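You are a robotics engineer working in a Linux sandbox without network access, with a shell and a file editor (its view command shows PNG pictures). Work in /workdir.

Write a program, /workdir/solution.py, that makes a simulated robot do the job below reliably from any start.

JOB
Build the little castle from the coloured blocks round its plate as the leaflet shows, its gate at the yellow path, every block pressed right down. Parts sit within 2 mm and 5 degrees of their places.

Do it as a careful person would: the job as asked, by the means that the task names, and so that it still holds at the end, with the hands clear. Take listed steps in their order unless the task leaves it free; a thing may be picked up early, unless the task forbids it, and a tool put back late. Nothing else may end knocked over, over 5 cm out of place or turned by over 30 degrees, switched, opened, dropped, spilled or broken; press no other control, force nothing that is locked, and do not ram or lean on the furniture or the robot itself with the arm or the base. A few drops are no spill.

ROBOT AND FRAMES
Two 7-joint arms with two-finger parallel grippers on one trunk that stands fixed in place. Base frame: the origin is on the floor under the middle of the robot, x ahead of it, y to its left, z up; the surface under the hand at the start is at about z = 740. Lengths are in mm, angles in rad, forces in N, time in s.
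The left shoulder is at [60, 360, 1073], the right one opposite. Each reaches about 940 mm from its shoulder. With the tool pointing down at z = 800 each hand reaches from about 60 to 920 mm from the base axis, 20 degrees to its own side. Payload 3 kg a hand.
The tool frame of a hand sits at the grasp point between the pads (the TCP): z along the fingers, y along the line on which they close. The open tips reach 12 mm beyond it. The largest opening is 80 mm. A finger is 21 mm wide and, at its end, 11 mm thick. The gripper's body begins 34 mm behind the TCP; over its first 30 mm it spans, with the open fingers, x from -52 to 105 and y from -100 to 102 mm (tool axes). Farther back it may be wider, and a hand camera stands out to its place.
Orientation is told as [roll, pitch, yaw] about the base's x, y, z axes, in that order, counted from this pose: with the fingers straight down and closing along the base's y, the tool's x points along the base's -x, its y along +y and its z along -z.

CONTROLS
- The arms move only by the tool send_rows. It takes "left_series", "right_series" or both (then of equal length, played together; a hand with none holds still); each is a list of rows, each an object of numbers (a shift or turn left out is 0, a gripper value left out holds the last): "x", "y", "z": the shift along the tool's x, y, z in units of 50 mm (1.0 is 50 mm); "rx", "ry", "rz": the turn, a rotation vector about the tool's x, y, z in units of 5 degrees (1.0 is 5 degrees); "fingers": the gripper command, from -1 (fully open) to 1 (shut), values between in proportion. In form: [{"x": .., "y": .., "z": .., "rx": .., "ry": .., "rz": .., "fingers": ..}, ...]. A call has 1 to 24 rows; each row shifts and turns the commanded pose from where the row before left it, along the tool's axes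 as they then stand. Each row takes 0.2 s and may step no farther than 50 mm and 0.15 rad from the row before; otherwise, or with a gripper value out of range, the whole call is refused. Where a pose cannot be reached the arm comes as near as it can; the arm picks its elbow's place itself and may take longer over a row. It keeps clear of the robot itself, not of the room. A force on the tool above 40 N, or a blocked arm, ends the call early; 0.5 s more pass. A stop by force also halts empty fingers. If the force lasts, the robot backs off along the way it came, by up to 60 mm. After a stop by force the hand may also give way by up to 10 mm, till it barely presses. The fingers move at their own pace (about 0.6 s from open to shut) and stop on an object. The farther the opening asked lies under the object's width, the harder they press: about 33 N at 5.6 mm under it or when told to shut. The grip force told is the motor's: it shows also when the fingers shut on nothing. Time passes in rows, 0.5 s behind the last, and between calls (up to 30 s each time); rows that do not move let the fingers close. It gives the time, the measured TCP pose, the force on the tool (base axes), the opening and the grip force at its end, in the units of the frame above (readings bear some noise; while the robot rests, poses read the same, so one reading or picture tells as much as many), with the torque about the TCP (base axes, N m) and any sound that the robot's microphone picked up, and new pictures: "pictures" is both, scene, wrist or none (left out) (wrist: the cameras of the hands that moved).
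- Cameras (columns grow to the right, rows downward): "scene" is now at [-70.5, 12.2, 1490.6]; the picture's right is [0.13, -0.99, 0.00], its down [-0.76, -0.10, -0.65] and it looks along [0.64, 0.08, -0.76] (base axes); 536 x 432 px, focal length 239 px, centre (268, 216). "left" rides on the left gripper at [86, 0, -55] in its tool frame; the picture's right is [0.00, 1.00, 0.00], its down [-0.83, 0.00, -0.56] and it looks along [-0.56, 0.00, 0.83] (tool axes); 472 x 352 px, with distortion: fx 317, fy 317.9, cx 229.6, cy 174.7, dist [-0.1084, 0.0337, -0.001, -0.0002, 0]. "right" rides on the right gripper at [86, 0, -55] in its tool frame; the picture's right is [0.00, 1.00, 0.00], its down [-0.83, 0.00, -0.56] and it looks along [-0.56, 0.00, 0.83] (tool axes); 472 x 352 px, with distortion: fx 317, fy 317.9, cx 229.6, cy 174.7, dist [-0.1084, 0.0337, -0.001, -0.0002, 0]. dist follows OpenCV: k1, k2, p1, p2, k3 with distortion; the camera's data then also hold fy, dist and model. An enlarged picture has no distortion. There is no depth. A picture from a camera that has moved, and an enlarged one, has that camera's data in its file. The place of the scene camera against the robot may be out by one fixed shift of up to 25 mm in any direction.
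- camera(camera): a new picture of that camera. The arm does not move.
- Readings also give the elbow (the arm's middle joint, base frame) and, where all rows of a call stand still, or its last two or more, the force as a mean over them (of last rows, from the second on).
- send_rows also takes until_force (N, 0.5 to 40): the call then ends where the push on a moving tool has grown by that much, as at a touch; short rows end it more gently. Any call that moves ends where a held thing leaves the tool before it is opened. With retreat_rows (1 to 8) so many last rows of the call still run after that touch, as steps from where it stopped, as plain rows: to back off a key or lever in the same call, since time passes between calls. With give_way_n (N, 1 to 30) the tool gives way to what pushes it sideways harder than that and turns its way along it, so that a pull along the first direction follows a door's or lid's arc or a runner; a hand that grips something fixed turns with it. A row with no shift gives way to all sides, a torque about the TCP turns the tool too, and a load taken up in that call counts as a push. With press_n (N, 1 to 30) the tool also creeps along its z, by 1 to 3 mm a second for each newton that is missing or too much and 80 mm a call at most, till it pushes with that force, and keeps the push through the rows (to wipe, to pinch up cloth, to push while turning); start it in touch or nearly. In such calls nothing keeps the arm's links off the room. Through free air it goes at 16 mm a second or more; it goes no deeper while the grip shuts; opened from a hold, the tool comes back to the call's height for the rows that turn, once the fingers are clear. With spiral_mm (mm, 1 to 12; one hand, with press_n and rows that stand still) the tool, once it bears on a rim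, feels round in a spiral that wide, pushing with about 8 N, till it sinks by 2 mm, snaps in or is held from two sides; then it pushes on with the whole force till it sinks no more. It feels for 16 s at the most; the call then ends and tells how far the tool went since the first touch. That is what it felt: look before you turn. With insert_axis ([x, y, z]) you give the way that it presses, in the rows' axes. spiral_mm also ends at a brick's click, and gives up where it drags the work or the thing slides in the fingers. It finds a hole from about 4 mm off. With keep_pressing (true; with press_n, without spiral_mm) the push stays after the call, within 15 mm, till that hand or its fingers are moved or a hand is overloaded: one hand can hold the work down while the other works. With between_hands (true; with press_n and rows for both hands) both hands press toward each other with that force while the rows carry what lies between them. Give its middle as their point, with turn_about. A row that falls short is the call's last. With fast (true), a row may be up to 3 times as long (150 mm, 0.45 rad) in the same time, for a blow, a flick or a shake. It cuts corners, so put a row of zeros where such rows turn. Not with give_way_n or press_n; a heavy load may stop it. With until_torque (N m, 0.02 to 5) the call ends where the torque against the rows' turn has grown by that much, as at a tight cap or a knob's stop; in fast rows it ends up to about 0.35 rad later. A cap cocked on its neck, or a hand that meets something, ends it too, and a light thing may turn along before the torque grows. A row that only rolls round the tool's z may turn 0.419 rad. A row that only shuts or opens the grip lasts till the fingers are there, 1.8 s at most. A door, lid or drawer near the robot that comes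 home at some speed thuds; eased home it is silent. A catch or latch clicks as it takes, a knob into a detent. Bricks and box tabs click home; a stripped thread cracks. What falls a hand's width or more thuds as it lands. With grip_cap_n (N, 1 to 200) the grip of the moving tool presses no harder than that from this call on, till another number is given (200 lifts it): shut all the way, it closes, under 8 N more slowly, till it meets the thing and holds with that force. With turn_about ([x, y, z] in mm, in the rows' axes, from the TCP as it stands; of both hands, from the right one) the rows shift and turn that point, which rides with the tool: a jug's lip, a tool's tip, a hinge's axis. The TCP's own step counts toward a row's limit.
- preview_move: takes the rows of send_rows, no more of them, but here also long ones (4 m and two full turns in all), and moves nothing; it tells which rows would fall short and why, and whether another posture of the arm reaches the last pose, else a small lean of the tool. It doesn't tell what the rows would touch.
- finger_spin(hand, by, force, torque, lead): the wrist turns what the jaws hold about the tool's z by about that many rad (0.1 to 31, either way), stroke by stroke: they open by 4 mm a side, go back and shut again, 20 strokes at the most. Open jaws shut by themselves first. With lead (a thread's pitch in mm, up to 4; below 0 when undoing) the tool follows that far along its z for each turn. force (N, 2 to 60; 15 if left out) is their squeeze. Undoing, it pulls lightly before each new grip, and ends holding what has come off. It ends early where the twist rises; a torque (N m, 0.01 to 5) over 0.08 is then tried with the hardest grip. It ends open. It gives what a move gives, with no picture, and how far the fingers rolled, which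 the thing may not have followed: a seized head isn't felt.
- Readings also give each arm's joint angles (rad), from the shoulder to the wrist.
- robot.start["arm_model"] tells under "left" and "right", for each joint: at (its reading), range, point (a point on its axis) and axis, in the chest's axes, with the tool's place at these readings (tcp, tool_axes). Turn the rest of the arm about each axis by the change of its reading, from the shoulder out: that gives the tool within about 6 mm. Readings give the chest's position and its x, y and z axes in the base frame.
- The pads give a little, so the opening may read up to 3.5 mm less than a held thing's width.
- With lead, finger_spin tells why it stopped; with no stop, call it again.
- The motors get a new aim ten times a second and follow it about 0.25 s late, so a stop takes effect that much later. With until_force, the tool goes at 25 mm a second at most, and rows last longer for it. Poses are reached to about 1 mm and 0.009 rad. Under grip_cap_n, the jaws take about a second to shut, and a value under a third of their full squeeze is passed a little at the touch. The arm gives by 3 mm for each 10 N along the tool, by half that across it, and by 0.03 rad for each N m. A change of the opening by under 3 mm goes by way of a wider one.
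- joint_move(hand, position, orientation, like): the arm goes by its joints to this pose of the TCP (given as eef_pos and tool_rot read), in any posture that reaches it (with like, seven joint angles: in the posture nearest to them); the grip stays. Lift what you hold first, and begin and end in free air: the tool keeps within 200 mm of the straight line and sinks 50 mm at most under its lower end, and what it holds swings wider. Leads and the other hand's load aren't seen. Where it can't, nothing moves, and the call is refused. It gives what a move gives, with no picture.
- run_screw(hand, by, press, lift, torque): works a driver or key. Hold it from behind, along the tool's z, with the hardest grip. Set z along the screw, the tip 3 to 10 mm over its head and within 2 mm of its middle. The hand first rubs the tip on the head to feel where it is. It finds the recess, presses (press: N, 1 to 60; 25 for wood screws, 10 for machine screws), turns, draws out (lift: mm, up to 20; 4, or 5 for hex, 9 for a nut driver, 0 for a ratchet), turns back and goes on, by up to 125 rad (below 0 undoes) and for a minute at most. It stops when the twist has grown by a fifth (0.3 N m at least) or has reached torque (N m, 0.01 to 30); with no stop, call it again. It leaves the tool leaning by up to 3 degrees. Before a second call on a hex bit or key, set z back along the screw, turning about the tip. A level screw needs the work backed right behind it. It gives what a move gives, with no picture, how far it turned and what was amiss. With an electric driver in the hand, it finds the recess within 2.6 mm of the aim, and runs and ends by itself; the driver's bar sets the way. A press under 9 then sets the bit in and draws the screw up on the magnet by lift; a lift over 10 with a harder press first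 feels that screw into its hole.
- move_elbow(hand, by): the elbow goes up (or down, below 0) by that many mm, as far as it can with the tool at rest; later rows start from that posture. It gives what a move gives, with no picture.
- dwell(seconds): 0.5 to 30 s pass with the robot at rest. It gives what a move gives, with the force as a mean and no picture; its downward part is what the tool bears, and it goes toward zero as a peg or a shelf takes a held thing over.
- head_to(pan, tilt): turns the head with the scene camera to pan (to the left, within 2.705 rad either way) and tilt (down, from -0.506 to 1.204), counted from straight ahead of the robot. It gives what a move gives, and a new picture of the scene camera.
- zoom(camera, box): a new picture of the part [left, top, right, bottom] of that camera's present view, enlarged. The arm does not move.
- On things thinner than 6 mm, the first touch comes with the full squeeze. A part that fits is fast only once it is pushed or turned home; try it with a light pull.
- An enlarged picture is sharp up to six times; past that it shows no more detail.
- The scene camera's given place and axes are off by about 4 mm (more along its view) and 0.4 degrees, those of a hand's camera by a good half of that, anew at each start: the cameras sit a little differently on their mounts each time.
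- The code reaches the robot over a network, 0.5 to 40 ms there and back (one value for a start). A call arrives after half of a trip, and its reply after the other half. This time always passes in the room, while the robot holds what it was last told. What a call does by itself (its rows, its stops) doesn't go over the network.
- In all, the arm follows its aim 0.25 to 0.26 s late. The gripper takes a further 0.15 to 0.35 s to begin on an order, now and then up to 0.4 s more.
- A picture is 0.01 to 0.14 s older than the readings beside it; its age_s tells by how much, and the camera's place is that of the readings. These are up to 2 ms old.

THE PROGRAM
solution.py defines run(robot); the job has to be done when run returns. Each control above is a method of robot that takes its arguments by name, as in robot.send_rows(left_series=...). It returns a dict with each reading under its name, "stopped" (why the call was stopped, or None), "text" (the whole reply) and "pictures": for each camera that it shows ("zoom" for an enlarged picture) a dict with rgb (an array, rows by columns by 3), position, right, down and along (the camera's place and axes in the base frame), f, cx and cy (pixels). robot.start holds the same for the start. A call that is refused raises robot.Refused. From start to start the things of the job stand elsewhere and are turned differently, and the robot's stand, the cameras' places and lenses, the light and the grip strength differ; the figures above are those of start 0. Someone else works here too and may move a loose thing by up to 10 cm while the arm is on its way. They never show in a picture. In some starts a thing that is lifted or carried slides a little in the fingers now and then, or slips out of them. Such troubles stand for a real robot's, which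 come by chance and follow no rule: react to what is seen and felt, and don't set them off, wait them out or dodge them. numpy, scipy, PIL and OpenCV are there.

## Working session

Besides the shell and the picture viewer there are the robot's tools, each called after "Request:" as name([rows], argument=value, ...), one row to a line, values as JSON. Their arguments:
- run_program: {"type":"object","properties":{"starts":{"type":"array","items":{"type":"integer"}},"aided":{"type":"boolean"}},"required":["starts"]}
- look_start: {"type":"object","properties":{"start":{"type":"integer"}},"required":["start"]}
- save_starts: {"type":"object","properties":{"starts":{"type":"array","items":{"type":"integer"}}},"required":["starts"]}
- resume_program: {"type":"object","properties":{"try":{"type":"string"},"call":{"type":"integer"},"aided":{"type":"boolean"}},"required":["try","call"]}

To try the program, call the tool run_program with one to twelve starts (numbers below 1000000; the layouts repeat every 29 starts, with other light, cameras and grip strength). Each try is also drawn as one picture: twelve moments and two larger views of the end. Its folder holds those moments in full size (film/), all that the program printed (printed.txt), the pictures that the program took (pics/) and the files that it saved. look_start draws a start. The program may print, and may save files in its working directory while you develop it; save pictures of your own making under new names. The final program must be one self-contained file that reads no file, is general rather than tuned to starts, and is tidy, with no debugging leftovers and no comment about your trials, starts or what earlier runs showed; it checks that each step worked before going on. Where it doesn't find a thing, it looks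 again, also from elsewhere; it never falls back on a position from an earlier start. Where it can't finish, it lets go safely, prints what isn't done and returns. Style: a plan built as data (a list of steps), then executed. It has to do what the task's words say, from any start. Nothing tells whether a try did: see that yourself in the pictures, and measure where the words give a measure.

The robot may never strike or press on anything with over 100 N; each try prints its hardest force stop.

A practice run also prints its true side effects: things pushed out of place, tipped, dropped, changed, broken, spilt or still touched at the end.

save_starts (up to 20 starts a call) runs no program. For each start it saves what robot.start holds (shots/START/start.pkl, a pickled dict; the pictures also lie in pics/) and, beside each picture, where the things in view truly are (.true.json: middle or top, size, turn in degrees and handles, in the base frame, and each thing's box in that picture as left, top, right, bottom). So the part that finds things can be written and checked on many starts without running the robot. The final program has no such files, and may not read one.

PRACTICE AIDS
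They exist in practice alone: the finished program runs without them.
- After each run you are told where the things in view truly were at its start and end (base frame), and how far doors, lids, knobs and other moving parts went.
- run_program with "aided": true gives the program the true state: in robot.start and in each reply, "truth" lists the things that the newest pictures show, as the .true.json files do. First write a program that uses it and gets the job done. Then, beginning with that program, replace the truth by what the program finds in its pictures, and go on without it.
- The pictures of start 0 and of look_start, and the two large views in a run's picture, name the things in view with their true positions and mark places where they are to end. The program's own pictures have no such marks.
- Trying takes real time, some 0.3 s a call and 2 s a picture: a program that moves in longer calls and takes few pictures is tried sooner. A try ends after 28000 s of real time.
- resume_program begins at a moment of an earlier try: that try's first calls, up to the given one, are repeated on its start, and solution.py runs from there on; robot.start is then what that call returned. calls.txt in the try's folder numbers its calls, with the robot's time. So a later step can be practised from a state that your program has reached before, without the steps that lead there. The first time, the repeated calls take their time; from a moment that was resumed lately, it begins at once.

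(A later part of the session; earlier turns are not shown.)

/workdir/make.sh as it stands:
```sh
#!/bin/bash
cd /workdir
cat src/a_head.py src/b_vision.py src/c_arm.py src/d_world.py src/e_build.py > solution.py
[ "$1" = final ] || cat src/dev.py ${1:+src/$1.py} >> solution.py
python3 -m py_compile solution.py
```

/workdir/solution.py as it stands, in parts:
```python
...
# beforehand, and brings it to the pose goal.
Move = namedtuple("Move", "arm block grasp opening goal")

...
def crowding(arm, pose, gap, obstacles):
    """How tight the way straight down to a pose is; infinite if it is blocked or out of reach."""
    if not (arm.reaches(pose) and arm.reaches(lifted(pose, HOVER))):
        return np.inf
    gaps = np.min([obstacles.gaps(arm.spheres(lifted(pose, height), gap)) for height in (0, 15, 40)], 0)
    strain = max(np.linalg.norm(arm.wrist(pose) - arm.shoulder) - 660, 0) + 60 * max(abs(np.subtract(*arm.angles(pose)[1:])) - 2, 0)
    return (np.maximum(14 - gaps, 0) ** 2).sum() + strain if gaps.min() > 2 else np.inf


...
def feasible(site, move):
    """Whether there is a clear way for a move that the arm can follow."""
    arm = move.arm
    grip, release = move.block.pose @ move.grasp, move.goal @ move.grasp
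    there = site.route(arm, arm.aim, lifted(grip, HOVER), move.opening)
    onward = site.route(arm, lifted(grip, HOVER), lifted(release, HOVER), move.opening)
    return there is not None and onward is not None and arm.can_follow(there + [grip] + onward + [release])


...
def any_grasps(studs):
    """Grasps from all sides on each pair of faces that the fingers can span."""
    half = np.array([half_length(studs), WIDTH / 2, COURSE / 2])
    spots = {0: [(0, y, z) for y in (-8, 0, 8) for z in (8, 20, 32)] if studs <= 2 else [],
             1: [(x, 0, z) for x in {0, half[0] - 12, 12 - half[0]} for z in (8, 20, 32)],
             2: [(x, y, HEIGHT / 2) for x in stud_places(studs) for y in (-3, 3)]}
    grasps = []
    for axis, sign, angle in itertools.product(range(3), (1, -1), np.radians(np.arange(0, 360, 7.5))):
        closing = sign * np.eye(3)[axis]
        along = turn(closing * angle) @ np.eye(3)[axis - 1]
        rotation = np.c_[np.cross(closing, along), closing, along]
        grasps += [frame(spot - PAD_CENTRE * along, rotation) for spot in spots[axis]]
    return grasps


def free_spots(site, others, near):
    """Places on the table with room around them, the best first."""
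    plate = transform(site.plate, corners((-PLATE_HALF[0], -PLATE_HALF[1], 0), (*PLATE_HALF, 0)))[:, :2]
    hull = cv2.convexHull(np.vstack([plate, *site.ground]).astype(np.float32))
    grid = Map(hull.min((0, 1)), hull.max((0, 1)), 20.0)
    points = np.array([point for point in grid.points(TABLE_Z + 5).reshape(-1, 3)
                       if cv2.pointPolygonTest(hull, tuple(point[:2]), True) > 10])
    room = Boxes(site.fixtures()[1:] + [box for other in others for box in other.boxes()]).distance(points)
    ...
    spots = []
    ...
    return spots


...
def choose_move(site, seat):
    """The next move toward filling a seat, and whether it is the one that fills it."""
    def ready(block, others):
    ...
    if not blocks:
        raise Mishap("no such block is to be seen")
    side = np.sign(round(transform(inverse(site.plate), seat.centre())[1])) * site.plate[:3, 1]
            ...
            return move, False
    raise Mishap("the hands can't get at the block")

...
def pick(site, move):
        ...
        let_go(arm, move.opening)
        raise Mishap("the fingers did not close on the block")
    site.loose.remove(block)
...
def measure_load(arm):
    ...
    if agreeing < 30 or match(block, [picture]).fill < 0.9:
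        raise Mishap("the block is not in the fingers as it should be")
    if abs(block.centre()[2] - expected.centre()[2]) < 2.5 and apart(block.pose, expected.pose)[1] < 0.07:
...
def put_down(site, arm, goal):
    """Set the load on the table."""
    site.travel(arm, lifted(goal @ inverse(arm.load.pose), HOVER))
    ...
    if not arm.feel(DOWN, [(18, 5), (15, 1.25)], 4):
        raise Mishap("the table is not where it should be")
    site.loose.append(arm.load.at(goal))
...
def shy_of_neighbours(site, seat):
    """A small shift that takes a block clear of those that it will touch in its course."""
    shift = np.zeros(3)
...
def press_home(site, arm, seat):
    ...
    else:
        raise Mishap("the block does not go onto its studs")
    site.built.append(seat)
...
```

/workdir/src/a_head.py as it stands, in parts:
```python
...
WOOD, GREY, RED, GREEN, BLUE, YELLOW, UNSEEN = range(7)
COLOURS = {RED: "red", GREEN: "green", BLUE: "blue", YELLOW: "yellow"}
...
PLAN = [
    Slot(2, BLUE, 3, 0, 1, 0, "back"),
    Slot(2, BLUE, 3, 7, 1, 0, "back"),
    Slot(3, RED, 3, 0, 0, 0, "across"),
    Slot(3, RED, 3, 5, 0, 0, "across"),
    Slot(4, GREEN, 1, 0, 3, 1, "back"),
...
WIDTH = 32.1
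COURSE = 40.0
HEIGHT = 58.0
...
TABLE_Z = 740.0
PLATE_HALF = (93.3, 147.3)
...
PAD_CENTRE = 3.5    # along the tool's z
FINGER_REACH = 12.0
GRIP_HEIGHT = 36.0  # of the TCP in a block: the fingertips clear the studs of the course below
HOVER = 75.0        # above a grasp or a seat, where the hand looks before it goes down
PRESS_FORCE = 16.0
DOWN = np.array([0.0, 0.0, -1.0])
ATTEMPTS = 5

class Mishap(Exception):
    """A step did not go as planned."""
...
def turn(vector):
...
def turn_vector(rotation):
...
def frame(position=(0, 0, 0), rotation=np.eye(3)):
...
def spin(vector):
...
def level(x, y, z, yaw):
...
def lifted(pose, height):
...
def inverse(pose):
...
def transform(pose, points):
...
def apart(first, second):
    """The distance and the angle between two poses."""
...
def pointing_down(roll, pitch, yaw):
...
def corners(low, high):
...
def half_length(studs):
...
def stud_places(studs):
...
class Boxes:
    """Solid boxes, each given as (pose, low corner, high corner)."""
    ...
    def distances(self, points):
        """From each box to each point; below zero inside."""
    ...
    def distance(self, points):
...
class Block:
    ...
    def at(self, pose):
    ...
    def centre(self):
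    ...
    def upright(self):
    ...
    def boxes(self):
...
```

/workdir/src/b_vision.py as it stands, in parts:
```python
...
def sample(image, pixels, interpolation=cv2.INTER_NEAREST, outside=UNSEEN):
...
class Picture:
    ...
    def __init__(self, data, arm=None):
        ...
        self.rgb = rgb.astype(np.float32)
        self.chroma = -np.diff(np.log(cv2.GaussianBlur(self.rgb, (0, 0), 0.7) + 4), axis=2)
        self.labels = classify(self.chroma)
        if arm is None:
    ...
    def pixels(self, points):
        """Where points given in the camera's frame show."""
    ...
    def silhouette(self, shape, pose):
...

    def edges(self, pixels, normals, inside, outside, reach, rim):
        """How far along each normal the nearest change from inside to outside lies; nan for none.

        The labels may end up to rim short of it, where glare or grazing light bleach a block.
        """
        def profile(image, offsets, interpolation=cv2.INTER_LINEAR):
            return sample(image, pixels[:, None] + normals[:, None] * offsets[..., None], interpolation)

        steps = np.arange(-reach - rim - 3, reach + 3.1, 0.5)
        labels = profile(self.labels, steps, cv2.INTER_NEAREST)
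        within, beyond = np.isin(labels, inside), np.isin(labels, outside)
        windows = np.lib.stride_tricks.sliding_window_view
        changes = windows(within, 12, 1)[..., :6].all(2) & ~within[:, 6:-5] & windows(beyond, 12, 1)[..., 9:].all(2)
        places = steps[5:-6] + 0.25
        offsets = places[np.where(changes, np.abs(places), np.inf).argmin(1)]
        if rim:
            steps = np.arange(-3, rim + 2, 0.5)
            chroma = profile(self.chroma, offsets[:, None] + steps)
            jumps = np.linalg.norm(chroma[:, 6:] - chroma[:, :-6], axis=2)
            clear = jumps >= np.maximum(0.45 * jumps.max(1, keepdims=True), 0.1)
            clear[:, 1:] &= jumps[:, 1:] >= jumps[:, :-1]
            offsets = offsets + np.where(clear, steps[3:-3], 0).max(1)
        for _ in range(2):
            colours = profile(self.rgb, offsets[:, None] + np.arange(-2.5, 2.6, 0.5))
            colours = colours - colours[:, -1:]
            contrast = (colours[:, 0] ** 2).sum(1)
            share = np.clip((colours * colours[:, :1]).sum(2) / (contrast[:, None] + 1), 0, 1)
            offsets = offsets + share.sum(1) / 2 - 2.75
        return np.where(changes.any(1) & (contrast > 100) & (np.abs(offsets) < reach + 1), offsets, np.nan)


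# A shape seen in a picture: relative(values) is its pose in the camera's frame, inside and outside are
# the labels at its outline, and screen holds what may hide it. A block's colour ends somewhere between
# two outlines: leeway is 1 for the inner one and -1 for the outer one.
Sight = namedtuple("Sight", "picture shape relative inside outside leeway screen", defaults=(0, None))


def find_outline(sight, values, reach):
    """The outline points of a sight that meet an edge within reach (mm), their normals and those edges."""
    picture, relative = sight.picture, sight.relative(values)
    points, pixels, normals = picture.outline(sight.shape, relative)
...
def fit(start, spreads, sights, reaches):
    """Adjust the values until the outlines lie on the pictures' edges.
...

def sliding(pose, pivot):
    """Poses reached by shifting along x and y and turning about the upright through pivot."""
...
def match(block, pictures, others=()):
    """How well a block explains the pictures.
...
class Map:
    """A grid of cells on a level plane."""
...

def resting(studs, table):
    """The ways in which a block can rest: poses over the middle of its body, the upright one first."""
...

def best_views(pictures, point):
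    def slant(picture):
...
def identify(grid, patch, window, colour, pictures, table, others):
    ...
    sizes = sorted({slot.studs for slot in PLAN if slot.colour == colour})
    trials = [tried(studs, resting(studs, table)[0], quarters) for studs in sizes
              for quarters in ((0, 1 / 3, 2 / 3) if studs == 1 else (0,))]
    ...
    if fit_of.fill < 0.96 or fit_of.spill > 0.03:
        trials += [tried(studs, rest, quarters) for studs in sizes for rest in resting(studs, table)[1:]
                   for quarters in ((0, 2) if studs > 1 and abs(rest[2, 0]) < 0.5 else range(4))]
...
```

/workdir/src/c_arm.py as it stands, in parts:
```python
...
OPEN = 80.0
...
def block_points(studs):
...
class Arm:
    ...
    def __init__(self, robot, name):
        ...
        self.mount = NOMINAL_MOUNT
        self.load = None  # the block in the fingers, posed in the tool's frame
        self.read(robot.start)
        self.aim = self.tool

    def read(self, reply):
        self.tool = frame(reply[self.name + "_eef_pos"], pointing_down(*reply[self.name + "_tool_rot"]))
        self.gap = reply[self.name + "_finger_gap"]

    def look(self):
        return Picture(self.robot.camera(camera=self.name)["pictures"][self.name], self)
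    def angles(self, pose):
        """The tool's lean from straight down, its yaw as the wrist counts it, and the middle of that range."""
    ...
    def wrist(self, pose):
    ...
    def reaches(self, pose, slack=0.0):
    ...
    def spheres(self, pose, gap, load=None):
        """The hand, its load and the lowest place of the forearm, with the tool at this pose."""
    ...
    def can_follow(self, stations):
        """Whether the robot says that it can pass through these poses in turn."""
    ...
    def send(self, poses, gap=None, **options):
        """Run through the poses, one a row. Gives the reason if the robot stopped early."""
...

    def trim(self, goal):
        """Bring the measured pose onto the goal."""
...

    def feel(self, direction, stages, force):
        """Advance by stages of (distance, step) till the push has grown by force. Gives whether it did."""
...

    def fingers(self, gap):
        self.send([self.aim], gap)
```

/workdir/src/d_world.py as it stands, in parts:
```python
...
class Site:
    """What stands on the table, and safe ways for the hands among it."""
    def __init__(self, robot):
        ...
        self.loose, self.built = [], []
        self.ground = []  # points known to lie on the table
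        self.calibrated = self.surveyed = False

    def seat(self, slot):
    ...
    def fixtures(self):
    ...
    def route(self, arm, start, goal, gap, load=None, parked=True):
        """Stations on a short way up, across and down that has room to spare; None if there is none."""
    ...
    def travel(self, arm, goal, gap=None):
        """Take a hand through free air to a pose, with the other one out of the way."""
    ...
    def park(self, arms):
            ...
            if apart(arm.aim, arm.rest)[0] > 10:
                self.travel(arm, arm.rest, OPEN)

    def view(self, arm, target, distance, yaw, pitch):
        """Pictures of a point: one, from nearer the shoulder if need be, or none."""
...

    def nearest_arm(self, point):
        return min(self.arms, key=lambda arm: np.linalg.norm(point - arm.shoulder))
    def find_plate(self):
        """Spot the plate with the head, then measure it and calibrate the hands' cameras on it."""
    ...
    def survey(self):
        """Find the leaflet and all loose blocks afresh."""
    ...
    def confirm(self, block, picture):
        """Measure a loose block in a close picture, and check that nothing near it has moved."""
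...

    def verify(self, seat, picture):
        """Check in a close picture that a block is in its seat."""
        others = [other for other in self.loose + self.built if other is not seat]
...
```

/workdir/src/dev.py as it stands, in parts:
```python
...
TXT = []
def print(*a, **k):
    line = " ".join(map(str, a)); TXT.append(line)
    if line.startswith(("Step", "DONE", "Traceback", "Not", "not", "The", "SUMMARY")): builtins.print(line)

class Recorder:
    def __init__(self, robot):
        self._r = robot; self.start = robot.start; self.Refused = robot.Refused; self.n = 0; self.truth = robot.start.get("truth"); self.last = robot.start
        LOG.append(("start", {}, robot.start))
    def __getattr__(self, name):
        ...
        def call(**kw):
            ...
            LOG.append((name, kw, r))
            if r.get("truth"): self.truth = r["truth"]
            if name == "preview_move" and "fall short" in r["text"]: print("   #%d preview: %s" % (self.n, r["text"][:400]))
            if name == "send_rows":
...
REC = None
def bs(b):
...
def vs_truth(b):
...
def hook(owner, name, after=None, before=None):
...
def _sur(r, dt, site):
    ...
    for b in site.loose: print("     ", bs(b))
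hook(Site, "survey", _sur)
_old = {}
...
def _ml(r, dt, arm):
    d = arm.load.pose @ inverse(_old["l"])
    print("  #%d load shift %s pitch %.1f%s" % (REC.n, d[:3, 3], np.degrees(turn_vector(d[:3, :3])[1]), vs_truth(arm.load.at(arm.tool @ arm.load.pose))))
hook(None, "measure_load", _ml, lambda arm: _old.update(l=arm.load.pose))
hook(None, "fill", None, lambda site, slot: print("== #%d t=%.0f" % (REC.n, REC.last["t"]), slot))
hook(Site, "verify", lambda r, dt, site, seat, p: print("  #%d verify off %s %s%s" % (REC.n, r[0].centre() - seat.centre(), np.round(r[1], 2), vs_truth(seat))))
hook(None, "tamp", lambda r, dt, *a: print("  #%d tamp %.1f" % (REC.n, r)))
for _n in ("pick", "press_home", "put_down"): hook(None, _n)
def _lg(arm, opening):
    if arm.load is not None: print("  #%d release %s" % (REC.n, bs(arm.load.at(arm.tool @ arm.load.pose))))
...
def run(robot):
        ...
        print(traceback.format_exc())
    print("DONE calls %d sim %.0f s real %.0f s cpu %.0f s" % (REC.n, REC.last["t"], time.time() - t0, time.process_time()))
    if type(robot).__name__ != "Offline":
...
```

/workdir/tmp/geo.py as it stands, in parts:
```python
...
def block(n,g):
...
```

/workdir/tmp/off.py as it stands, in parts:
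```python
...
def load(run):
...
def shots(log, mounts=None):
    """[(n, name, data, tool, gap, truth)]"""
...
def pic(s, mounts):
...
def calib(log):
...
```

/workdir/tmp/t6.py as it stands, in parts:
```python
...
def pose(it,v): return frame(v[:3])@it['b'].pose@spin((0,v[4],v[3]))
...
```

```bash
cd /workdir; cp -r src tmp/src_v1; python3 - <<'E'
s=open('src/b_vision.py').read()
old=s[s.index("    def edges(self"):s.index("# A shape seen in a picture")]
new='''    def edges(self, pixels, normals, inside, outside, reach, rim):
        """How far along each normal the nearest change from inside to outside lies; nan for none.

        The labels may end up to rim short of it, where glare or grazing light bleach a block.
        With no labels given for outside, any clear step in colour counts.
        """
        def profile(image, offsets, interpolation=cv2.INTER_LINEAR):
            return sample(image, pixels[:, None] + normals[:, None] * offsets[..., None], interpolation)

        def jumps_in(image, offsets):
            values = profile(image, offsets)
            return np.linalg.norm(values[:, 6:] - values[:, :-6], axis=2)

        steps = np.arange(-reach - rim - 3, reach + 3.1, 0.5)
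        labels = profile(self.labels, steps, cv2.INTER_NEAREST)
        within = np.isin(labels, inside)
        windows = np.lib.stride_tricks.sliding_window_view
        if outside is None:
            jumps = windows(jumps_in(self.logs, steps), 6, 1)
            changes = (jumps.argmax(2) == 2) & (jumps[..., 2] > 0.2) & within[:, :-11] & (labels[:, 11:] != UNSEEN)
        else:
            beyond = np.isin(labels, outside)
            changes = windows(within, 12, 1)[..., :6].all(2) & ~within[:, 6:-5] & windows(beyond, 12, 1)[..., 9:].all(2)
        places = steps[5:-6] + 0.25
        offsets = places[np.where(changes, np.abs(places), np.inf).argmin(1)]
        if rim:
            steps = np.arange(-3, rim + 2, 0.5)
            jumps = jumps_in(self.chroma, offsets[:, None] + steps)
            clear = jumps >= np.maximum(0.45 * jumps.max(1, keepdims=True), 0.1)
            clear[:, 1:] &= jumps[:, 1:] >= jumps[:, :-1]
            offsets = offsets + np.where(clear, steps[3:-3], 0).max(1)
        for _ in range(2):
            colours = profile(self.rgb, offsets[:, None] + np.arange(-2.5, 2.6, 0.5))
            colours = colours - colours[:, -1:]
            contrast = (colours[:, 0] ** 2).sum(1)
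            share = np.clip((colours * colours[:, :1]).sum(2) / (contrast[:, None] + 1), 0, 1)
            offsets = offsets + share.sum(1) / 2 - 2.75
        return np.where(changes.any(1) & (contrast > 100) & (np.abs(offsets) < reach + 1), offsets, np.nan)


'''
s=s.replace(old,new)
s=s.replace("""        self.chroma = -np.diff(np.log(cv2.GaussianBlur(self.rgb, (0, 0), 0.7) + 4), axis=2)
""","""        self.logs = np.log(cv2.GaussianBlur(self.rgb, (0, 0), 0.7) + 4)
        self.chroma = -np.diff(self.logs, axis=2)
""")
open('src/b_vision.py','w').write(s)
E
./make.sh; cd tmp; cat > t7.py <<'E'
from off import *
N={'one':1,'two':2,'three':3,'four':4}
def fit_held(load,picture,SP):
    view=inverse(picture.camera)@picture.tool
    def pose_of(v): return frame(v[:3],turn((0,v[3],0)))@load.pose
    res=[]
    for drop,swing in itertools.product((0,5,10),(0,-0.12,0.12)):
        first=np.array([0,0,drop,swing])
        sight=Sight(picture,load.shape,lambda v:view@pose_of(first+v),[load.colour,WOOD],None)
        v,a=fit(np.zeros(4),SP,[sight],(3,2,1,1))
        v=v+first
        res.append((a,v))
    return res,pose_of
E=[]
for run in ('015_start0','015_start11'):
    log=load(run); sh=shots(log); pl,m=calib(log)
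    for s in sh:
        if s[4]>40 or (run=='015_start0' and s[0]>725) or s[0]>600: continue
        p=pic(s,m)
        ts=[t for t in s[5] if 'stud' in t['name']]
        bl=[Block(0,N[t['name'].split('-')[0]],level(*t['centre'][:2],t['centre'][2]-29,np.radians(t['yaw']))) for t in ts]
        k=min(range(len(bl)),key=lambda k:np.linalg.norm(bl[k].centre()[:2]-s[3][:2,3])+0.2*abs(bl[k].centre()[2]-s[3][2,3]))
        b=bl[k]
        lab=p.labels[p.silhouette(b.shape,b.pose)]; b.colour=np.bincount(lab,minlength=7)[2:6].argmax()+2
        R=s[3][:3,:3]
        rel=inverse(s[3])@b.pose
        Rn=np.round(rel[:3,:3]); c=transform(rel,(0,0,29)); c[1]=0; c[0]+=0.7; c[2]=7
        if abs(np.linalg.det(Rn)-1)>0.1 or np.abs(Rn-rel[:3,:3]).max()>0.1: continue
        ld=b.at(frame(c,Rn)@frame((0,0,-29)))
        res,pose_of=fit_held(ld,p,(1,0.3,1,0.02))
        a0,v0=res[0]; a,v=max(res,key=lambda r:r[0])
        def err(v): return R.T@((s[3]@pose_of(v))[:3,3]-b.pose[:3,3])
        print(run[4:],s[0],COLOURS[b.colour],b.studs,'true dz',round(transform(rel,(0,0,29))[2]-7,1),'tilt',ts[k]['tilt'],'| first',a0,err(v0),'%.1f'%np.degrees(v0[3]),'| best',a,err(v),'%.1f'%np.degrees(v[3]))
E
time python3 t7.py
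```

```text
start0 58 blue 3 true dz -0.0 tilt 0 | first 97 [ 0.3  -0.52 -0.18] 0.4 | best 97 [ 0.3  -0.52 -0.18] 0.4
start0 86 blue 3 true dz -0.7 tilt 0 | first 62 [ 0.65 -0.31 -0.01] 0.4 | best 64 [ 1.17 -0.32  0.95] 2.1
start0 110 red 3 true dz 1.6 tilt 0 | first 159 [ 0.56 -0.2  -0.47] 0.2 | best 159 [ 0.56 -0.2  -0.47] 0.2
start0 141 red 3 true dz 0.9 tilt 0 | first 115 [-0.05 -0.53 -0.59] 0.0 | best 117 [-0.59 -0.46 -0.86] -1.6
start0 163 green 1 true dz 0.9 tilt 0 | first 84 [-0.01  0.26 -0.05] -0.1 | best 84 [-0.01  0.26 -0.05] -0.1
start0 169 green 1 true dz 0.6 tilt 2 | first 91 [-1.07 -0.36  0.01] 0.1 | best 93 [-1.47 -0.34  0.56] -0.2
start0 189 green 1 true dz 0.1 tilt 0 | first 86 [-0.86 -0.2   0.22] -0.2 | best 86 [-0.86 -0.2   0.22] -0.2
start0 219 yellow 2 true dz 0.5 tilt 1 | first 98 [ 0.61 -0.25 -0.42] 0.6 | best 100 [ 1.33 -0.26 -0.41] 2.9
start0 251 yellow 2 true dz -0.4 tilt 0 | first 91 [1.09 0.25 0.31] 0.3 | best 92 [2.03 0.23 0.32] 3.0
start0 284 green 2 true dz -0.1 tilt 0 | first 107 [-0.6   0.33  1.19] -0.6 | best 117 [-1.1   0.33  1.13] -2.2
start0 316 green 2 true dz -1.4 tilt 0 | first 91 [ 0.25 -0.3   0.75] 0.2 | best 100 [ 1.11 -0.27  0.95] 3.0
start0 347 red 4 true dz 0.2 tilt 0 | first 164 [-0.04 -0.39 -0.28] 0.1 | best 164 [-0.04 -0.39 -0.28] 0.1
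start0 357 red 4 true dz -0.2 tilt 1 | first 169 [ 0.35 -0.18  0.22] -2.2 | best 169 [ 0.35 -0.18  0.22] -2.2
start0 368 red 4 true dz 0.3 tilt 1 | first 165 [ 0.64 -0.02 -0.3 ] -2.2 | best 165 [ 0.64 -0.02 -0.3 ] -2.2
start0 380 red 4 true dz 0.2 tilt 1 | first 179 [1.13 0.45 0.37] -2.0 | best 180 [1.11 0.44 0.38] -2.1
start0 418 red 4 true dz 0.7 tilt 0 | first 151 [-0.06  0.14 -0.04] 0.5 | best 151 [-0.06  0.14 -0.04] 0.5
start0 452 blue 2 true dz -0.6 tilt 0 | first 94 [-0.84  0.08  0.85] -0.4 | best 94 [-0.84  0.08  0.85] -0.4
start0 502 blue 2 true dz 0.5 tilt 0 | first 88 [-0.03 -0.12  0.5 ] -0.8 | best 88 [-0.03 -0.12  0.5 ] -0.8
start0 535 yellow 1 true dz 0.5 tilt 0 | first 65 [-0.43 -0.24 -0.51] -0.3 | best 65 [-0.43 -0.24 -0.51] -0.3
start0 546 yellow 1 true dz -0.1 tilt 5 | first 76 [-2.64 -0.77  0.39] -0.6 | best 76 [-2.64 -0.77  0.39] -0.6
start0 553 yellow 1 true dz 0.3 tilt 5 | first 75 [-3.23 -0.06 -0.14] -0.6 | best 75 [-3.23 -0.06 -0.14] -0.6
start0 562 yellow 1 true dz 0.8 tilt 5 | first 76 [-2.8  -0.18 -0.87] -0.8 | best 76 [-2.8  -0.18 -0.87] -0.8
start11 59 blue 3 true dz 0.4 tilt 0 | first 142 [0.63 0.41 0.48] 0.3 | best 142 [0.63 0.41 0.48] 0.3
start11 91 blue 3 true dz 0.2 tilt 0 | first 132 [ 0.53 -0.83  0.56] 0.3 | best 134 [ 0.54 -0.82  0.74] 0.4
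start11 148 red 3 true dz -0.5 tilt 0 | first 157 [ 0.95 -0.04  0.03] 0.3 | best 163 [ 1.01 -0.06  0.27] 0.7
start11 180 red 3 true dz -0.5 tilt 0 | first 128 [0.23 0.39 1.03] 0.3 | best 131 [0.41 0.31 0.84] 0.6
start11 204 green 1 true dz -0.1 tilt 1 | first 78 [0.64 0.32 0.17] -0.2 | best 79 [-1.7   0.28  2.02] -5.3
start11 279 green 1 true dz -0.2 tilt 0 | first 68 [-1.   -0.53  0.92] -0.5 | best 74 [-1.9  -0.53  0.81] -5.2
start11 308 yellow 2 true dz 5.3 tilt 1 | first 85 [-0.05 -0.37 -0.22] -0.9 | best 99 [-0.46 -0.49  1.18] -0.0
start11 383 yellow 2 true dz -0.9 tilt 0 | first 95 [-0.09  0.24  0.69] 0.2 | best 98 [0.83 0.32 0.92] 3.1
start11 415 green 2 true dz 0.1 tilt 1 | first 116 [-0.06 -0.42  0.52] -1.1 | best 120 [-0.12 -0.43  0.82] -0.8
start11 449 green 2 true dz -0.6 tilt 0 | first 103 [-0.77 -0.56  1.37] -0.5 | best 107 [ 0.53 -0.55  1.74] 3.9
start11 480 red 4 true dz 0.9 tilt 0 | first 147 [0.47 0.04 1.  ] 0.4 | best 151 [0.47 0.04 1.16] 0.5
start11 512 blue 2 true dz 0.1 tilt 0 | first 70 [-0.01  0.71  0.55] -0.7 | best 73 [-1.03  0.67 -0.1 ] -4.5
start11 545 blue 2 true dz 1.2 tilt 0 | first 63 [-0.24 -0.41  0.96] 0.1 | best 67 [ 1.85 -0.4   0.29] 4.7
start11 575 yellow 1 true dz 1.3 tilt 1 | first 79 [ 0.93 -0.11 -0.07] 0.1 | best 81 [ 2.05 -0.13 -0.39] 4.2
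start11 586 yellow 1 true dz 0.9 tilt 0 | first 78 [0.53 0.06 0.17] 0.2 | best 79 [0.16 0.05 0.64] -0.2
start11 593 yellow 1 true dz 1.2 tilt 0 | first 79 [ 0.87  0.63 -0.13] 0.1 | best 80 [ 1.9   0.63 -0.31] 4.4
real	0m26.982s
user	0m24.635s
sys	0m1.607s
```

```bash
cd /workdir; python3 - <<'E'
s=open('src/b_vision.py').read()
s=s.replace('''def sliding(pose, pivot):''','''def fit_held(load, picture):
    """How a held block (posed in the tool's frame) sits between the pads, where it can only slide and swing."""
    def pose_of(values):
        return frame(values[:3], turn((0, values[3], 0))) @ load.pose

    view = inverse(picture.camera) @ picture.tool
    sight = Sight(picture, load.shape, lambda values: view @ pose_of(values), [load.colour, WOOD], None)
    fits = [fit((along, 0, down, swing), (1, 0.3, 1, 0.02), [sight], (3, 2, 1, 1))
            for along, down, swing in itertools.product((0, -5, 5), (0, 5, 10), (0, -0.12, 0.12))]
    values, agreeing = max(fits, key=lambda found: found[1] * (1.25 if found is fits[0] else 1))
    pose = pose_of(values * (1, 0, 1, 1))
    return load.at(pose) if agreeing > 40 and match(load.at(picture.tool @ pose), [picture]).fill > 0.9 else None


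def sliding(pose, pivot):''')
open('src/b_vision.py','w').write(s)

s=open('src/c_arm.py').read()
s=s.replace('''        self.load = None  # the block in the fingers, posed in the tool's frame
''','''        self.load = None  # the block in the fingers, posed in the tool's frame
        self.posture = None  # the joint angles that it first had at its rest
''')
s=s.replace('''        self.gap = reply[self.name + "_finger_gap"]
''','''        self.gap = reply[self.name + "_finger_gap"]
        self.joints = reply[self.name + "_joint angles"]
''')
old=s[s.index("    def trim(self"):s.index("    def feel(self")]
s=s.replace(old,'''    def trim(self, goal, tolerance):
        """Bring the measured pose over the goal."""
        for _ in range(3):
            shift, error = goal[:3, 3] - self.tool[:3, 3], turn_vector(goal[:3, :3] @ self.tool[:3, :3].T)
            angle = np.linalg.norm(error)
            if np.hypot(*shift[:2]) < tolerance and angle < 0.018 * tolerance:
                break
            share = 1.0 if angle > 0.02 else 0.5 if angle > 0.006 else 0.0
            self.move(frame(self.aim[:3, 3] + shift * (1, 1, 0), turn(share * error) @ self.aim[:3, :3]))

''')
s=s.replace('''    def fingers(self, gap):
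        self.send([self.aim], gap)
''','''    def fingers(self, gap):
        self.send([self.aim], gap)

    def twisted(self):
        """Whether the elbow has wandered to one side."""
        return abs(self.joints[2]) > 0.8

    def resume_posture(self):
        """At its rest, bring the elbow back up."""
        if self.posture is None:
            self.posture = self.joints
        if np.abs(np.subtract(self.joints, self.posture)).max() > 0.3:
            self.read(self.robot.joint_move(hand=self.name, position=self.rest[:3, 3].tolist(),
                                            orientation=[0, 0, 0], like=self.posture))
            self.aim = self.rest
''')
open('src/c_arm.py','w').write(s.rstrip('\n')+'\n')

s=open('src/d_world.py').read()
s=s.replace('''                self.travel(arm, arm.rest, OPEN)
''','''                self.travel(arm, arm.rest, OPEN)
                arm.resume_posture()
''')
s=s[:s.index("\n    def verify(")]
s=s.replace("        self.ground = []  # points known to lie on the table\n","        self.ground = []  # points known to lie on the table\n        self.bumps = []  # grips on the way to which the hand met something\n")
open('src/d_world.py','w').write(s.rstrip('\n')+'\n')
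E
cat > src/e_build.py <<'E'


# ---------------------------------------------------------------- choosing moves

# An arm takes a block with the tool at grasp (in the block's frame), its fingers this far open
# beforehand, and brings it to the pose goal.
Move = namedtuple("Move", "arm block grasp opening goal")


def kind(thing):
    return thing.colour, thing.studs


def symmetries(studs):
    return [spin((0, 0, quarter * np.pi / 2)) for quarter in (range(4) if studs == 1 else (0, 2))]


def width_across(block, grasp):
    return np.abs(grasp[:3, 1]) @ (2 * half_length(block.studs), WIDTH, HEIGHT)


def lean_of(tool):
    return np.arccos(np.clip(-tool[2, 2], -1, 1))


def crowding(arm, pose, gap, obstacles):
    """How tight the way straight down to a pose is; infinite if it is blocked or out of reach."""
    if not (arm.reaches(pose) and arm.reaches(lifted(pose, HOVER))):
        return np.inf
    gaps = np.min([obstacles.gaps(arm.spheres(lifted(pose, height), gap)) for height in (0, 15, 40)], 0)
    _, yaw, middle = arm.angles(pose)
    strain = max(np.linalg.norm(arm.wrist(pose) - arm.shoulder) - 660, 0) + 60 * max(abs(yaw - middle) - 2, 0)
    return (np.maximum(14 - gaps, 0) ** 2).sum() + strain if gaps.min() > 2 else np.inf


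def rate_grasp(site, arm, block, grasp, obstacles):
    """The cost of a grasp, and the opening of the fingers with which it is least."""
    grip = block.pose @ grasp
    openings = {min(width_across(block, grasp) + 2 * margin, OPEN) for margin in (4, 7, 12)}
    cost, opening = min((crowding(arm, grip, opening, obstacles), opening) for opening in openings)
    bumps = [apart(grip, bump) for bump in site.bumps]
    return cost + sum(500 for distance, angle in bumps if distance < 12 and angle < 0.25), opening


def direct_moves(site, block, seat, blocks):
    """The (cost, move) pairs that take an upright block straight to its seat among these blocks."""
    moves = []
    offsets = [offset for offset in (0, 8, -8, 16, -16, 30, -30) if abs(offset) < half_length(block.studs) - 14]
    for arm in site.arms if block.upright() else []:
        obstacles = site.obstacles(arm, blocks)
        for offset, symmetry in itertools.product(offsets, symmetries(block.studs)):
            grasp = symmetry @ frame((offset, 0, GRIP_HEIGHT), pointing_down(0, 0, 0))
            at_block, opening = rate_grasp(site, arm, block, grasp, obstacles)
            for goal in [seat.pose @ other for other in symmetries(block.studs) if at_block < np.inf]:
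                turning = abs(arm.angles(block.pose @ grasp)[1] - arm.angles(goal @ grasp)[1])
                cost = at_block + crowding(arm, goal @ grasp, WIDTH + 10, obstacles) + offset ** 2 / 3 + 5 * turning
                if cost < np.inf:
                    moves.append((cost, Move(arm, block, grasp, opening, goal)))
    return moves


def stays_handy(site, block, others):
    """Whether a block can go straight to the last seat of its kind when the castle has grown that far."""
    last = max(number for number, slot in enumerate(PLAN) if kind(slot) == kind(block))
    castle = [site.seat(slot) for slot in PLAN[len(site.built):last]]
    return bool(direct_moves(site, block, site.seat(PLAN[last]), castle + others + [block]))


def feasible(site, move):
    """Whether there is a clear way for a move that the arm can follow."""
    arm = move.arm
    grip, release = move.block.pose @ move.grasp, move.goal @ move.grasp
    there = site.route(arm, arm.aim, lifted(grip, HOVER), move.opening)
    onward = site.route(arm, lifted(grip, HOVER), lifted(release, HOVER), move.opening)
    return there is not None and onward is not None and arm.can_follow(there + [grip] + onward + [release])


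def first_feasible(site, moves):
    for _, move in sorted(moves, key=lambda pair: pair[0])[:12]:
        site.park([other for other in site.arms if other is not move.arm])
        if feasible(site, move):
            return move
    return None


@lru_cache(None)
def any_grasps(studs):
    """Grasps from all sides on each pair of faces that the fingers can span."""
    end = half_length(studs) - 12
    spots = {0: [(0, y, z) for y in (-8, 0, 8) for z in (8, 20, 32)] if studs <= 2 else [],
             1: [(x, 0, z) for x in (0, end, -end) for z in (8, 20, 32)],
             2: [(x, y, HEIGHT / 2) for x in stud_places(studs) for y in (-3, 3)]}
    grasps = []
    for axis, sign, angle in itertools.product(range(3), (1, -1), np.radians(np.arange(0, 360, 7.5))):
        closing = sign * np.eye(3)[axis]
        along = turn(closing * angle) @ np.eye(3)[axis - 1]
        rotation = np.c_[np.cross(closing, along), closing, along]
        grasps += [frame(spot - PAD_CENTRE * along, rotation) for spot in spots[axis]]
    return grasps


def free_spots(site, others, near):
    """Places on the table with room around them, the best first."""
    plate = transform(site.plate, corners((-PLATE_HALF[0], -PLATE_HALF[1], 0), (*PLATE_HALF, 0)))[:, :2]
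    hull = cv2.convexHull(np.vstack([plate, *site.ground]).astype(np.float32))
    grid = Map(hull.min((0, 1)), hull.max((0, 1)), 20.0)
    points = np.array([point for point in grid.points(TABLE_Z + 5).reshape(-1, 3)
                       if cv2.pointPolygonTest(hull, tuple(point[:2]), True) > 10])
    room = Boxes(site.fixtures()[1:] + [box for other in others for box in other.boxes()]).distance(points)
    merit = np.minimum(room, 85) - 0.06 * np.linalg.norm(points - near, axis=1)
    spots = []
    for point in points[room > 30][np.argsort(-merit[room > 30])]:
        if all(np.linalg.norm(point - spot) > 50 for spot in spots):
            spots.append(point)
    return spots[:14]


def set_downs(site, moves, rest, near, choosy):
    """Spot by spot, the (cost, move) pairs that complete moves of one arm and block by resting it there.

    If choosy, only so that an upright block stays handy.
    """
    arm, block = moves[0][1][:2]
    others = [other for other in site.loose if other is not block]
    for spot in free_spots(site, others, near):
        options = []
        for yaw in np.radians(np.arange(0, 360, 30)):
            placed = block.at(level(*spot[:2], 0, yaw) @ rest)
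            if site.obstacles(arm, others).distances(transform(placed.pose, block_points(block.studs)))[1:].min() < 15:
                continue
            obstacles = site.obstacles(arm, others + [placed])
            rated = [(cost + crowding(arm, placed.pose @ move.grasp, release_gap(block, move.grasp), obstacles),
                      move._replace(goal=placed.pose)) for cost, move in moves]
            rated = [pair for pair in rated if pair[0] < np.inf]
            if rated and not (choosy and placed.upright() and not stays_handy(site, placed, others)):
                options += rated
        if options:
            yield options


def release_gap(block, grasp):
    return min(width_across(block, grasp) + 12, OPEN)


def relay(site, block, rests):
    """A move that puts a block down on a free spot, resting in the first of these ways that can be had."""
    arms = sorted(site.arms, key=lambda arm: np.linalg.norm(block.centre() - arm.shoulder))
    for rest, arm in itertools.product(rests, arms):
        obstacles, moves = site.obstacles(arm), []
        for grasp in any_grasps(block.studs):
            lean = max(lean_of(block.pose @ grasp), lean_of(rest @ grasp))
            if lean < 1.1:
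                cost, opening = rate_grasp(site, arm, block, grasp, obstacles)
                cost += 60 * lean ** 2 + np.linalg.norm(grasp[:3, 3] - (0, 0, COURSE / 2))
                moves += [(cost, Move(arm, block, grasp, opening, None))] * (cost < np.inf)
        moves = sorted(moves, key=lambda pair: pair[0])[:20]
        for options in set_downs(site, moves, rest, block.centre(), True) if moves else []:
            move = first_feasible(site, options)
            if move:
                return move
    return None


def rescue(site):
    """A move that takes a block away from where the growing castle would hem it in, if there is need."""
    plate = Boxes(site.fixtures()[1:2])
    for block in site.loose:
        if plate.distance(block.centre()[None])[0] < 110 and block.upright() and not stays_handy(site, block, []):
            move = relay(site, block, resting(block.studs)[:1])
            if move:
                return move
    return None


def choose_move(site, seat):
    """The next move toward filling a seat, and whether it is the one that fills it."""
    blocks = [block for block in site.loose if kind(block) == kind(seat)]
    if not blocks:
        raise Mishap("no such block is to be seen")
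    side = np.sign(round(transform(inverse(site.plate), seat.centre())[1])) * site.plate[:3, 1]
    move = first_feasible(site, [(cost - side @ block.centre(), move) for block in blocks
                                 for cost, move in direct_moves(site, block, seat, site.loose)])
    if move:
        return move, True
    blocks.sort(key=lambda block: (not block.upright(), -side @ block.centre()))
    for block in blocks + [other for block in blocks for other in site.neighbours(block)]:
        move = relay(site, block, resting(block.studs)[:1 if block.upright() else None])
        if move:
            return move, False
    raise Mishap("the hands can't get at the block")


# ---------------------------------------------------------------- making moves

def let_go(arm, opening, height=HOVER):
    arm.fingers(opening)
    arm.load = None
    arm.move(lifted(arm.aim, height))


def pick(site, move):
    arm, block = move.arm, move.block
    site.travel(arm, lifted(block.pose @ move.grasp, HOVER), move.opening)
    site.confirm(block, arm.look())
    grip = block.pose @ move.grasp
    arm.move(lifted(grip, 50))
    arm.trim(lifted(grip, 50), 1.0)
    if arm.feel(DOWN, [(50, 5)], 6):
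        site.bumps.append(grip)
        let_go(arm, move.opening)
        raise Mishap("the fingers met something on their way down")
    arm.fingers(0)
    if not -3.5 < arm.gap - width_across(block, move.grasp) < 1.5:
        let_go(arm, move.opening)
        raise Mishap("the fingers did not close on the block")
    site.loose.remove(block)
    arm.load = block.at(frame((inverse(arm.tool) @ grip)[:3, 3] * (1, 0, 1)) @ inverse(move.grasp))
    arm.move(lifted(arm.aim, HOVER))


def measure_load(arm):
    """Find how the block sits in the fingers. Gives whether that worked."""
    load = fit_held(arm.load, arm.look())
    arm.load = load or arm.load
    return load is not None


def put_down(site, arm, goal):
    """Set the load on the table."""
    site.travel(arm, lifted(goal @ inverse(arm.load.pose), HOVER))
    measure_load(arm)
    arm.move(lifted(goal @ inverse(arm.load.pose), 50))
    if not arm.feel(DOWN, [(42, 5), (20, 1.25)], 4):
        raise Mishap("the table is not where it should be")
    placed = arm.load.at(goal)
    as_planned = apart(arm.tool @ arm.load.pose, goal)[0] < 6
    let_go(arm, min(arm.gap + 12, OPEN))
    site.loose.append(placed)
    if not as_planned:
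        raise Mishap("the block came down on something")


def shy_of_neighbours(site, seat):
    """A small shift that takes a block clear of those that it will touch in its course."""
    shift = np.zeros(3)
    points = transform(seat.pose, block_points(seat.studs))
    for other in site.built:
        body = Boxes(other.boxes()[:1])
        for way in np.vstack([site.plate[:3, :2].T, -site.plate[:3, :2].T]):
            beside = abs(other.pose[2, 3] - seat.pose[2, 3]) < 5 and body.distance(points).min() < 2
            shift += 3.5 * way * (beside and body.distance(points + 3.5 * way).min() > 3.5)
    return shift


def press_on(site, arm, seat):
    """Press the load onto the studs of its seat, trying a little to either end if it rides on them."""
    site.travel(arm, lifted(seat.pose @ inverse(arm.load.pose), HOVER))
    shy = frame(shy_of_neighbours(site, seat))
    for offset in (0, 0, 2.5, -2.5):
        if not measure_load(arm):
            raise Mishap("the block is not in the fingers as it should be")
        seated = seat.pose @ inverse(arm.load.pose) @ frame((offset, 0, 0))
        arm.move(lifted(shy @ seated, 62))
        if not arm.feel(DOWN, [(37, 5)], 6):
            arm.trim(lifted(seated, 25), 0.5)
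            arm.feel(DOWN, [(21, 2.6), (17, 1.25)], PRESS_FORCE)
        if 6 < arm.tool[2, 3] - seated[2, 3] < 14:
            arm.feel(DOWN, [(24, 1.25)], FIRM_FORCE)
        height = arm.tool[2, 3] - seated[2, 3]
        if height < 9:
            return
        arm.move(lifted(arm.aim, HOVER - height))
    raise Mishap("the block does not go onto its studs")


def tamp(arm, seat):
    """Press on a block's end studs with the shut fingers, and check by their height that it is right down."""
    tools = [seat.pose @ symmetry @ frame((0, 0, HEIGHT + FINGER_REACH), pointing_down(0, 0, 0))
             for symmetry in symmetries(seat.studs)]
    tool = min(tools, key=lambda pose: apart(pose, arm.aim)[1])
    for force in (PRESS_FORCE + 6, FIRM_FORCE):
        heights = []
        for place in sorted(set(stud_places(seat.studs)[[0, -1]])):
            top = frame(place * seat.pose[:3, 0]) @ tool
            arm.move(lifted(top, 14), 0)
            arm.feel(DOWN, [(9, 3), (20, 1.25)], force)
            heights.append(arm.tool[2, 3] - top[2, 3])
            arm.move(lifted(top, 20))
        if max(heights) < 1:
            break
    arm.move(lifted(tool, 45), WIDTH + 10)
    if np.abs(heights).max() > 1.8:
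        raise Mishap("the block does not sit right down in its place")
    return heights


def carry_out(site, move, final):
    pick(site, move)
    if final:
        seat = move.block.at(move.goal)
        press_on(site, move.arm, seat)
        let_go(move.arm, WIDTH + 10, 60)
        tamp(move.arm, seat)
        site.built.append(seat)
    else:
        put_down(site, move.arm, move.goal)


def free_hand(site, arm):
    """Back a hand off, and set down whatever it still holds."""
    if arm.tool[2, 3] < arm.rest[2, 3] - 50:
        arm.send(arm.way(arm.aim, lifted(arm.aim, 40), 10, 1))
    if arm.load is not None and arm.gap < WIDTH - 8:
        arm.load = None
    if arm.load is not None:
        moves = [(0, Move(arm, arm.load, inverse(arm.load.pose), arm.gap, None))]
        for rest in resting(arm.load.studs):
            for options in set_downs(site, moves, rest, arm.tool[:3, 3], False):
                return put_down(site, arm, min(options, key=lambda pair: pair[0])[1].goal)
        raise Mishap("there is no place to set the block down")


def prepare(site):
    """See to it that the hands are free and that the table is known."""
    if not site.surveyed:
        for arm in site.arms:
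            free_hand(site, arm)
        if not site.calibrated:
            site.find_plate()
        site.survey()
    site.park([arm for arm in site.arms if arm.twisted()])


def fill(site, slot):
    """Fill a slot, with whatever moves that takes."""
    for _ in range(ATTEMPTS):
        try:
            prepare(site)
            move = rescue(site)
            move, final = (move, False) if move else choose_move(site, site.seat(slot))
            carry_out(site, move, final)
            if final:
                return True
        except (Mishap, site.robot.Refused) as error:
            print("Step %d, %s: %s." % (slot.step, describe(slot), error))
            site.surveyed = False
    return False


def describe(slot):
    return "%s %d-stud block" % (COLOURS[slot.colour], slot.studs)


def clear_hands(site):
    for arm in site.arms:
        try:
            free_hand(site, arm)
            site.park([arm])
        except (Mishap, site.robot.Refused) as error:
            print("The %s hand is not at its rest: %s." % (arm.name, error))


def run(robot):
    site = Site(robot)
    for slot in PLAN:
        if not fill(site, slot):
            break
    clear_hands(site)
    for slot in PLAN[len(site.built):]:
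        print("Not done: step %d, %s." % (slot.step, describe(slot)))
E
python3 - <<'E'
import re
s=open('/workdir/src/a_head.py').read()
s=s.replace("PRESS_FORCE = 16.0\n","PRESS_FORCE, FIRM_FORCE = 16.0, 30.0\n").replace("ATTEMPTS = 5","ATTEMPTS = 12  # moves and mishaps allowed for one slot")
open('/workdir/src/a_head.py','w').write(s)
s=open('/workdir/src/b_vision.py').read()
old=s[s.index("def resting("):s.index("def best_views")]
s=s.replace(old,'''def resting(studs):
    """The ways in which a block can rest on the table: upright, then on an end, then on a side."""
    middle, quarter = frame((0, 0, -COURSE / 2)), np.pi / 2
    return [frame((0, 0, TABLE_Z))] + [
        frame((0, 0, TABLE_Z + height), turn(way * quarter * np.array(axis))) @ middle
        for height, axis in ((half_length(studs), (0, 1, 0)), (WIDTH / 2, (1, 0, 0))) for way in (1, -1)]


''')
s=s.replace("resting(studs, table)[0]","resting(studs)[0]").replace("resting(studs, table)[1:]","resting(studs)[1 + 2 * (studs == 1)::2]")
open('/workdir/src/b_vision.py','w').write(s)
s=open('/workdir/src/d_world.py').read()
s=s.replace('''    def nearest_arm(self''','''    def neighbours(self, block):
        """The loose blocks close to a block, the nearest first."""
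        points = transform(block.pose, block_points(block.studs))
        gaps = {other: Boxes(other.boxes()).distance(points).min() for other in self.loose if other is not block}
        return sorted((other for other in gaps if gaps[other] < 50), key=gaps.get)

    def nearest_arm(self''')
open('/workdir/src/d_world.py','w').write(s)

s=open('/workdir/src/dev.py').read()
s=s.replace('''hook(Site, "verify", lambda r, dt, site, seat, p: print("  #%d verify off %s %s%s" % (REC.n, r[0].centre() - seat.centre(), np.round(r[1], 2), vs_truth(seat))))
hook(None, "tamp", lambda r, dt, *a: print("  #%d tamp %.1f" % (REC.n, r)))
for _n in ("pick", "press_home", "put_down"): hook(None, _n)
def _lg(arm, opening):''','''hook(None, "tamp", lambda r, dt, *a: print("  #%d tamp %s" % (REC.n, np.round(r, 1))))
for _n in ("pick", "press_on", "put_down"): hook(None, _n)
def _rs(m, dt, site):
    if m or dt > 5: print(" #%d rescue %.1fs %s" % (REC.n, dt, m and "%s %s grasp %s lean %.0f open %.0f -> %s" % (m.arm.name, bs(m.block), m.grasp[:3, 3], np.degrees(lean_of(m.block.pose @ m.grasp)), m.opening, bs(m.block.at(m.goal)))))
hook(None, "rescue", _rs)
def _lg(arm, *a):''')
s=s.replace('''    print("  #%d load shift %s pitch %.1f%s" % (REC.n, d[:3, 3],''','''    print("  #%d load %s shift %s pitch %.1f%s" % (REC.n, r, d[:3, 3],''')
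s=s.replace('''            if r.get("truth"): self.truth = r["truth"]
''','''            if r.get("truth"): self.truth = r["truth"]; self.seen += [t for t in r["truth"] if t not in self.seen]
            if name == "joint_move": print("   #%d joint_move %s -> %s %s" % (self.n, kw["hand"], r[kw["hand"] + "_joint angles"], r["stopped"]))
''').replace("self.n = 0;","self.n = 0; self.seen = [];")
s=s.replace('''hook(Site, "survey", _sur)''','''def _sur2(r, dt, site):
    _sur(r, dt, site)
    for t in REC.seen:
        if "stud" in t["name"] and not any(np.linalg.norm(b.centre() - t["centre"]) < 4 and b.upright() for b in site.loose + site.built): print("      TRUE ODD", t)
hook(Site, "survey", _sur2, lambda site: REC.seen.clear())''')
s=s.replace('''    if line.startswith(("Step", "DONE", "Traceback", "Not", "not", "The", "SUMMARY")): builtins.print(line)''','''    if line.startswith(("DONE", "Traceback", "The", "SUMMARY")): builtins.print(line)''')
s=s.replace('''    print("DONE calls %d''','''    print("SUMMARY mishaps %d, not done %d" % (sum(l.startswith("Step") for l in TXT), sum(l.startswith("Not") for l in TXT)))
    print("DONE calls %d''')
open('/workdir/src/dev.py','w').write(s)
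E
./make.sh; ls shots; cat tmp/t4.py | head -40; python3 - <<'E'
import json
print(open('/workdir/shots/0/pics/000_scene.true.json').read()[:1500])
E
```

```text
0
1
10
11
12
13
14
15
16
17
18
19
2
3
4
5
6
7
8
9
from t3 import *
ORDER=[(BLUE,3),(BLUE,3),(RED,3),(RED,3),(YELLOW,2),(YELLOW,2),(GREEN,1),(GREEN,1),(GREEN,2),(GREEN,2),(RED,4),(BLUE,2),(BLUE,2),(YELLOW,1),(YELLOW,1),(YELLOW,2),(RED,1)]
def tblocks(n):
    th=json.load(open(f'/workdir/shots/{n}/pics/000_scene.true.json'))['things']
    return [Block(c,k,level(*t['centre'][:2],740,np.radians(t['yaw']))) for (c,k),t in zip(ORDER,th)]
if __name__=='__main__':
  out={}
  for n in PLATES:
    pl,ps=data(n); bl=tblocks(n); leaf=find_leaflet(ps[9:],pl)
    for p in ps:
        rgb=cv2.GaussianBlur(p.rgb,(0,0),0.7)
        fing=grown(p.silhouette(finger_shape(83),p.tool),25)
        sil=[p.silhouette(b.shape,b.pose) for b in bl]
        for i,b in enumerate(bl):
            oth=np.any([s for j,s in enumerate(sil) if j!=i],0)
            m=~grown(~sil[i],2)&~fing&~grown(oth,2)
            out.setdefault((n,p.hand,b.colour),[]).append(rgb[m])
        tab=p.silhouette([corners((-120,-380,0),(200,380,0.1))],lifted(pl,-9))
        plm=p.silhouette(PLATE_SHAPE,pl)
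        m=tab&~fing&~grown(np.any(sil,0)|plm|p.silhouette(LEAFLET_SHAPE,leaf)|(p.labels==RED),6)
        out.setdefault((n,p.hand,WOOD),[]).append(rgb[m][::7])
        m=~grown(~plm,4)&~fing&~grown(np.any(sil,0)|p.silhouette(PATH_SHAPE,pl),6)
        out.setdefault((n,p.hand,GREY),[]).append(rgb[m][::7])
  out={k:np.vstack(v) for k,v in out.items()}
  pickle.dump(out,open('pix.pkl','wb'))
  for c in (WOOD,GREY,RED,YELLOW,GREEN,BLUE):
    print('class',c)
    for k,v in out.items():
        if k[2]!=c: continue
        hsv=cv2.cvtColor(v[None]/255,cv2.COLOR_RGB2HSV)[0]; h=(hsv[:,0]+60)%360-60
        print('  ',k[:2],len(v),'hue',np.percentile(h,[0.2,2,10,50,90,98,99.8]).round(0),'sat',np.percentile(hsv[:,1],[0.2,2,10,50,90,98,99.8]).round(2))
{"time_s": 0.0, "things": [{"name": "three-stud castle block", "centre": [720.0, 294.0, 769.0], "size": [99.0, 33.0, 58.0], "yaw": -69.0, "tilt": 0, "foot_top_z": [740.0, 798.0], "box": [220, 172, 244, 189]}, {"name": "three-stud castle block", "centre": [706.0, -397.0, 769.0], "size": [99.0, 33.0, 58.0], "yaw": 137.0, "tilt": 0, "foot_top_z": [740.0, 798.0], "box": [379, 185, 401, 207]}, {"name": "three-stud castle block", "centre": [505.0, -219.0, 769.0], "size": [99.0, 33.0, 58.0], "yaw": -98.0, "tilt": 0, "foot_top_z": [740.0, 798.0], "box": [337, 219, 368, 239]}, {"name": "three-stud castle block", "centre": [449.0, 474.0, 769.0], "size": [99.0, 33.0, 58.0], "yaw": 31.0, "tilt": 0, "foot_top_z": [740.0, 798.0], "box": [163, 209, 179, 237]}, {"name": "two-stud castle block", "centre": [443.0, -200.0, 769.0], "size": [66.0, 33.0, 58.0], "yaw": -94.0, "tilt": 0, "foot_top_z": [740.0, 798.0], "box": [338, 233, 360, 251]}, {"name": "two-stud castle block", "centre": [743.0, 103.0, 769.0], "size": [66.0, 33.0, 58.0], "yaw": -98.0, "tilt":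 0, "foot_top_z": [740.0, 798.0], "box": [267, 173, 282, 188]}, {"name": "one-stud castle block", "centre": [464.0, 248.0, 769.0], "size": [33.0, 33.0, 58.0], "yaw": -79.0, "tilt": 0, "foot_top_z": [740.0, 798.0], "box": [224, 218, 234, 233]}, {"name": "one-stud castle block", "centre": [702.0, -70.0, 769.0], "size": [33.0, 33.0, 58.0], "yaw": 105.0, "tilt": 0, "foot_top_z": [740.0, 798.0], "box": [308, 183, 318, 197]}, {"name": "two-stud cast
```

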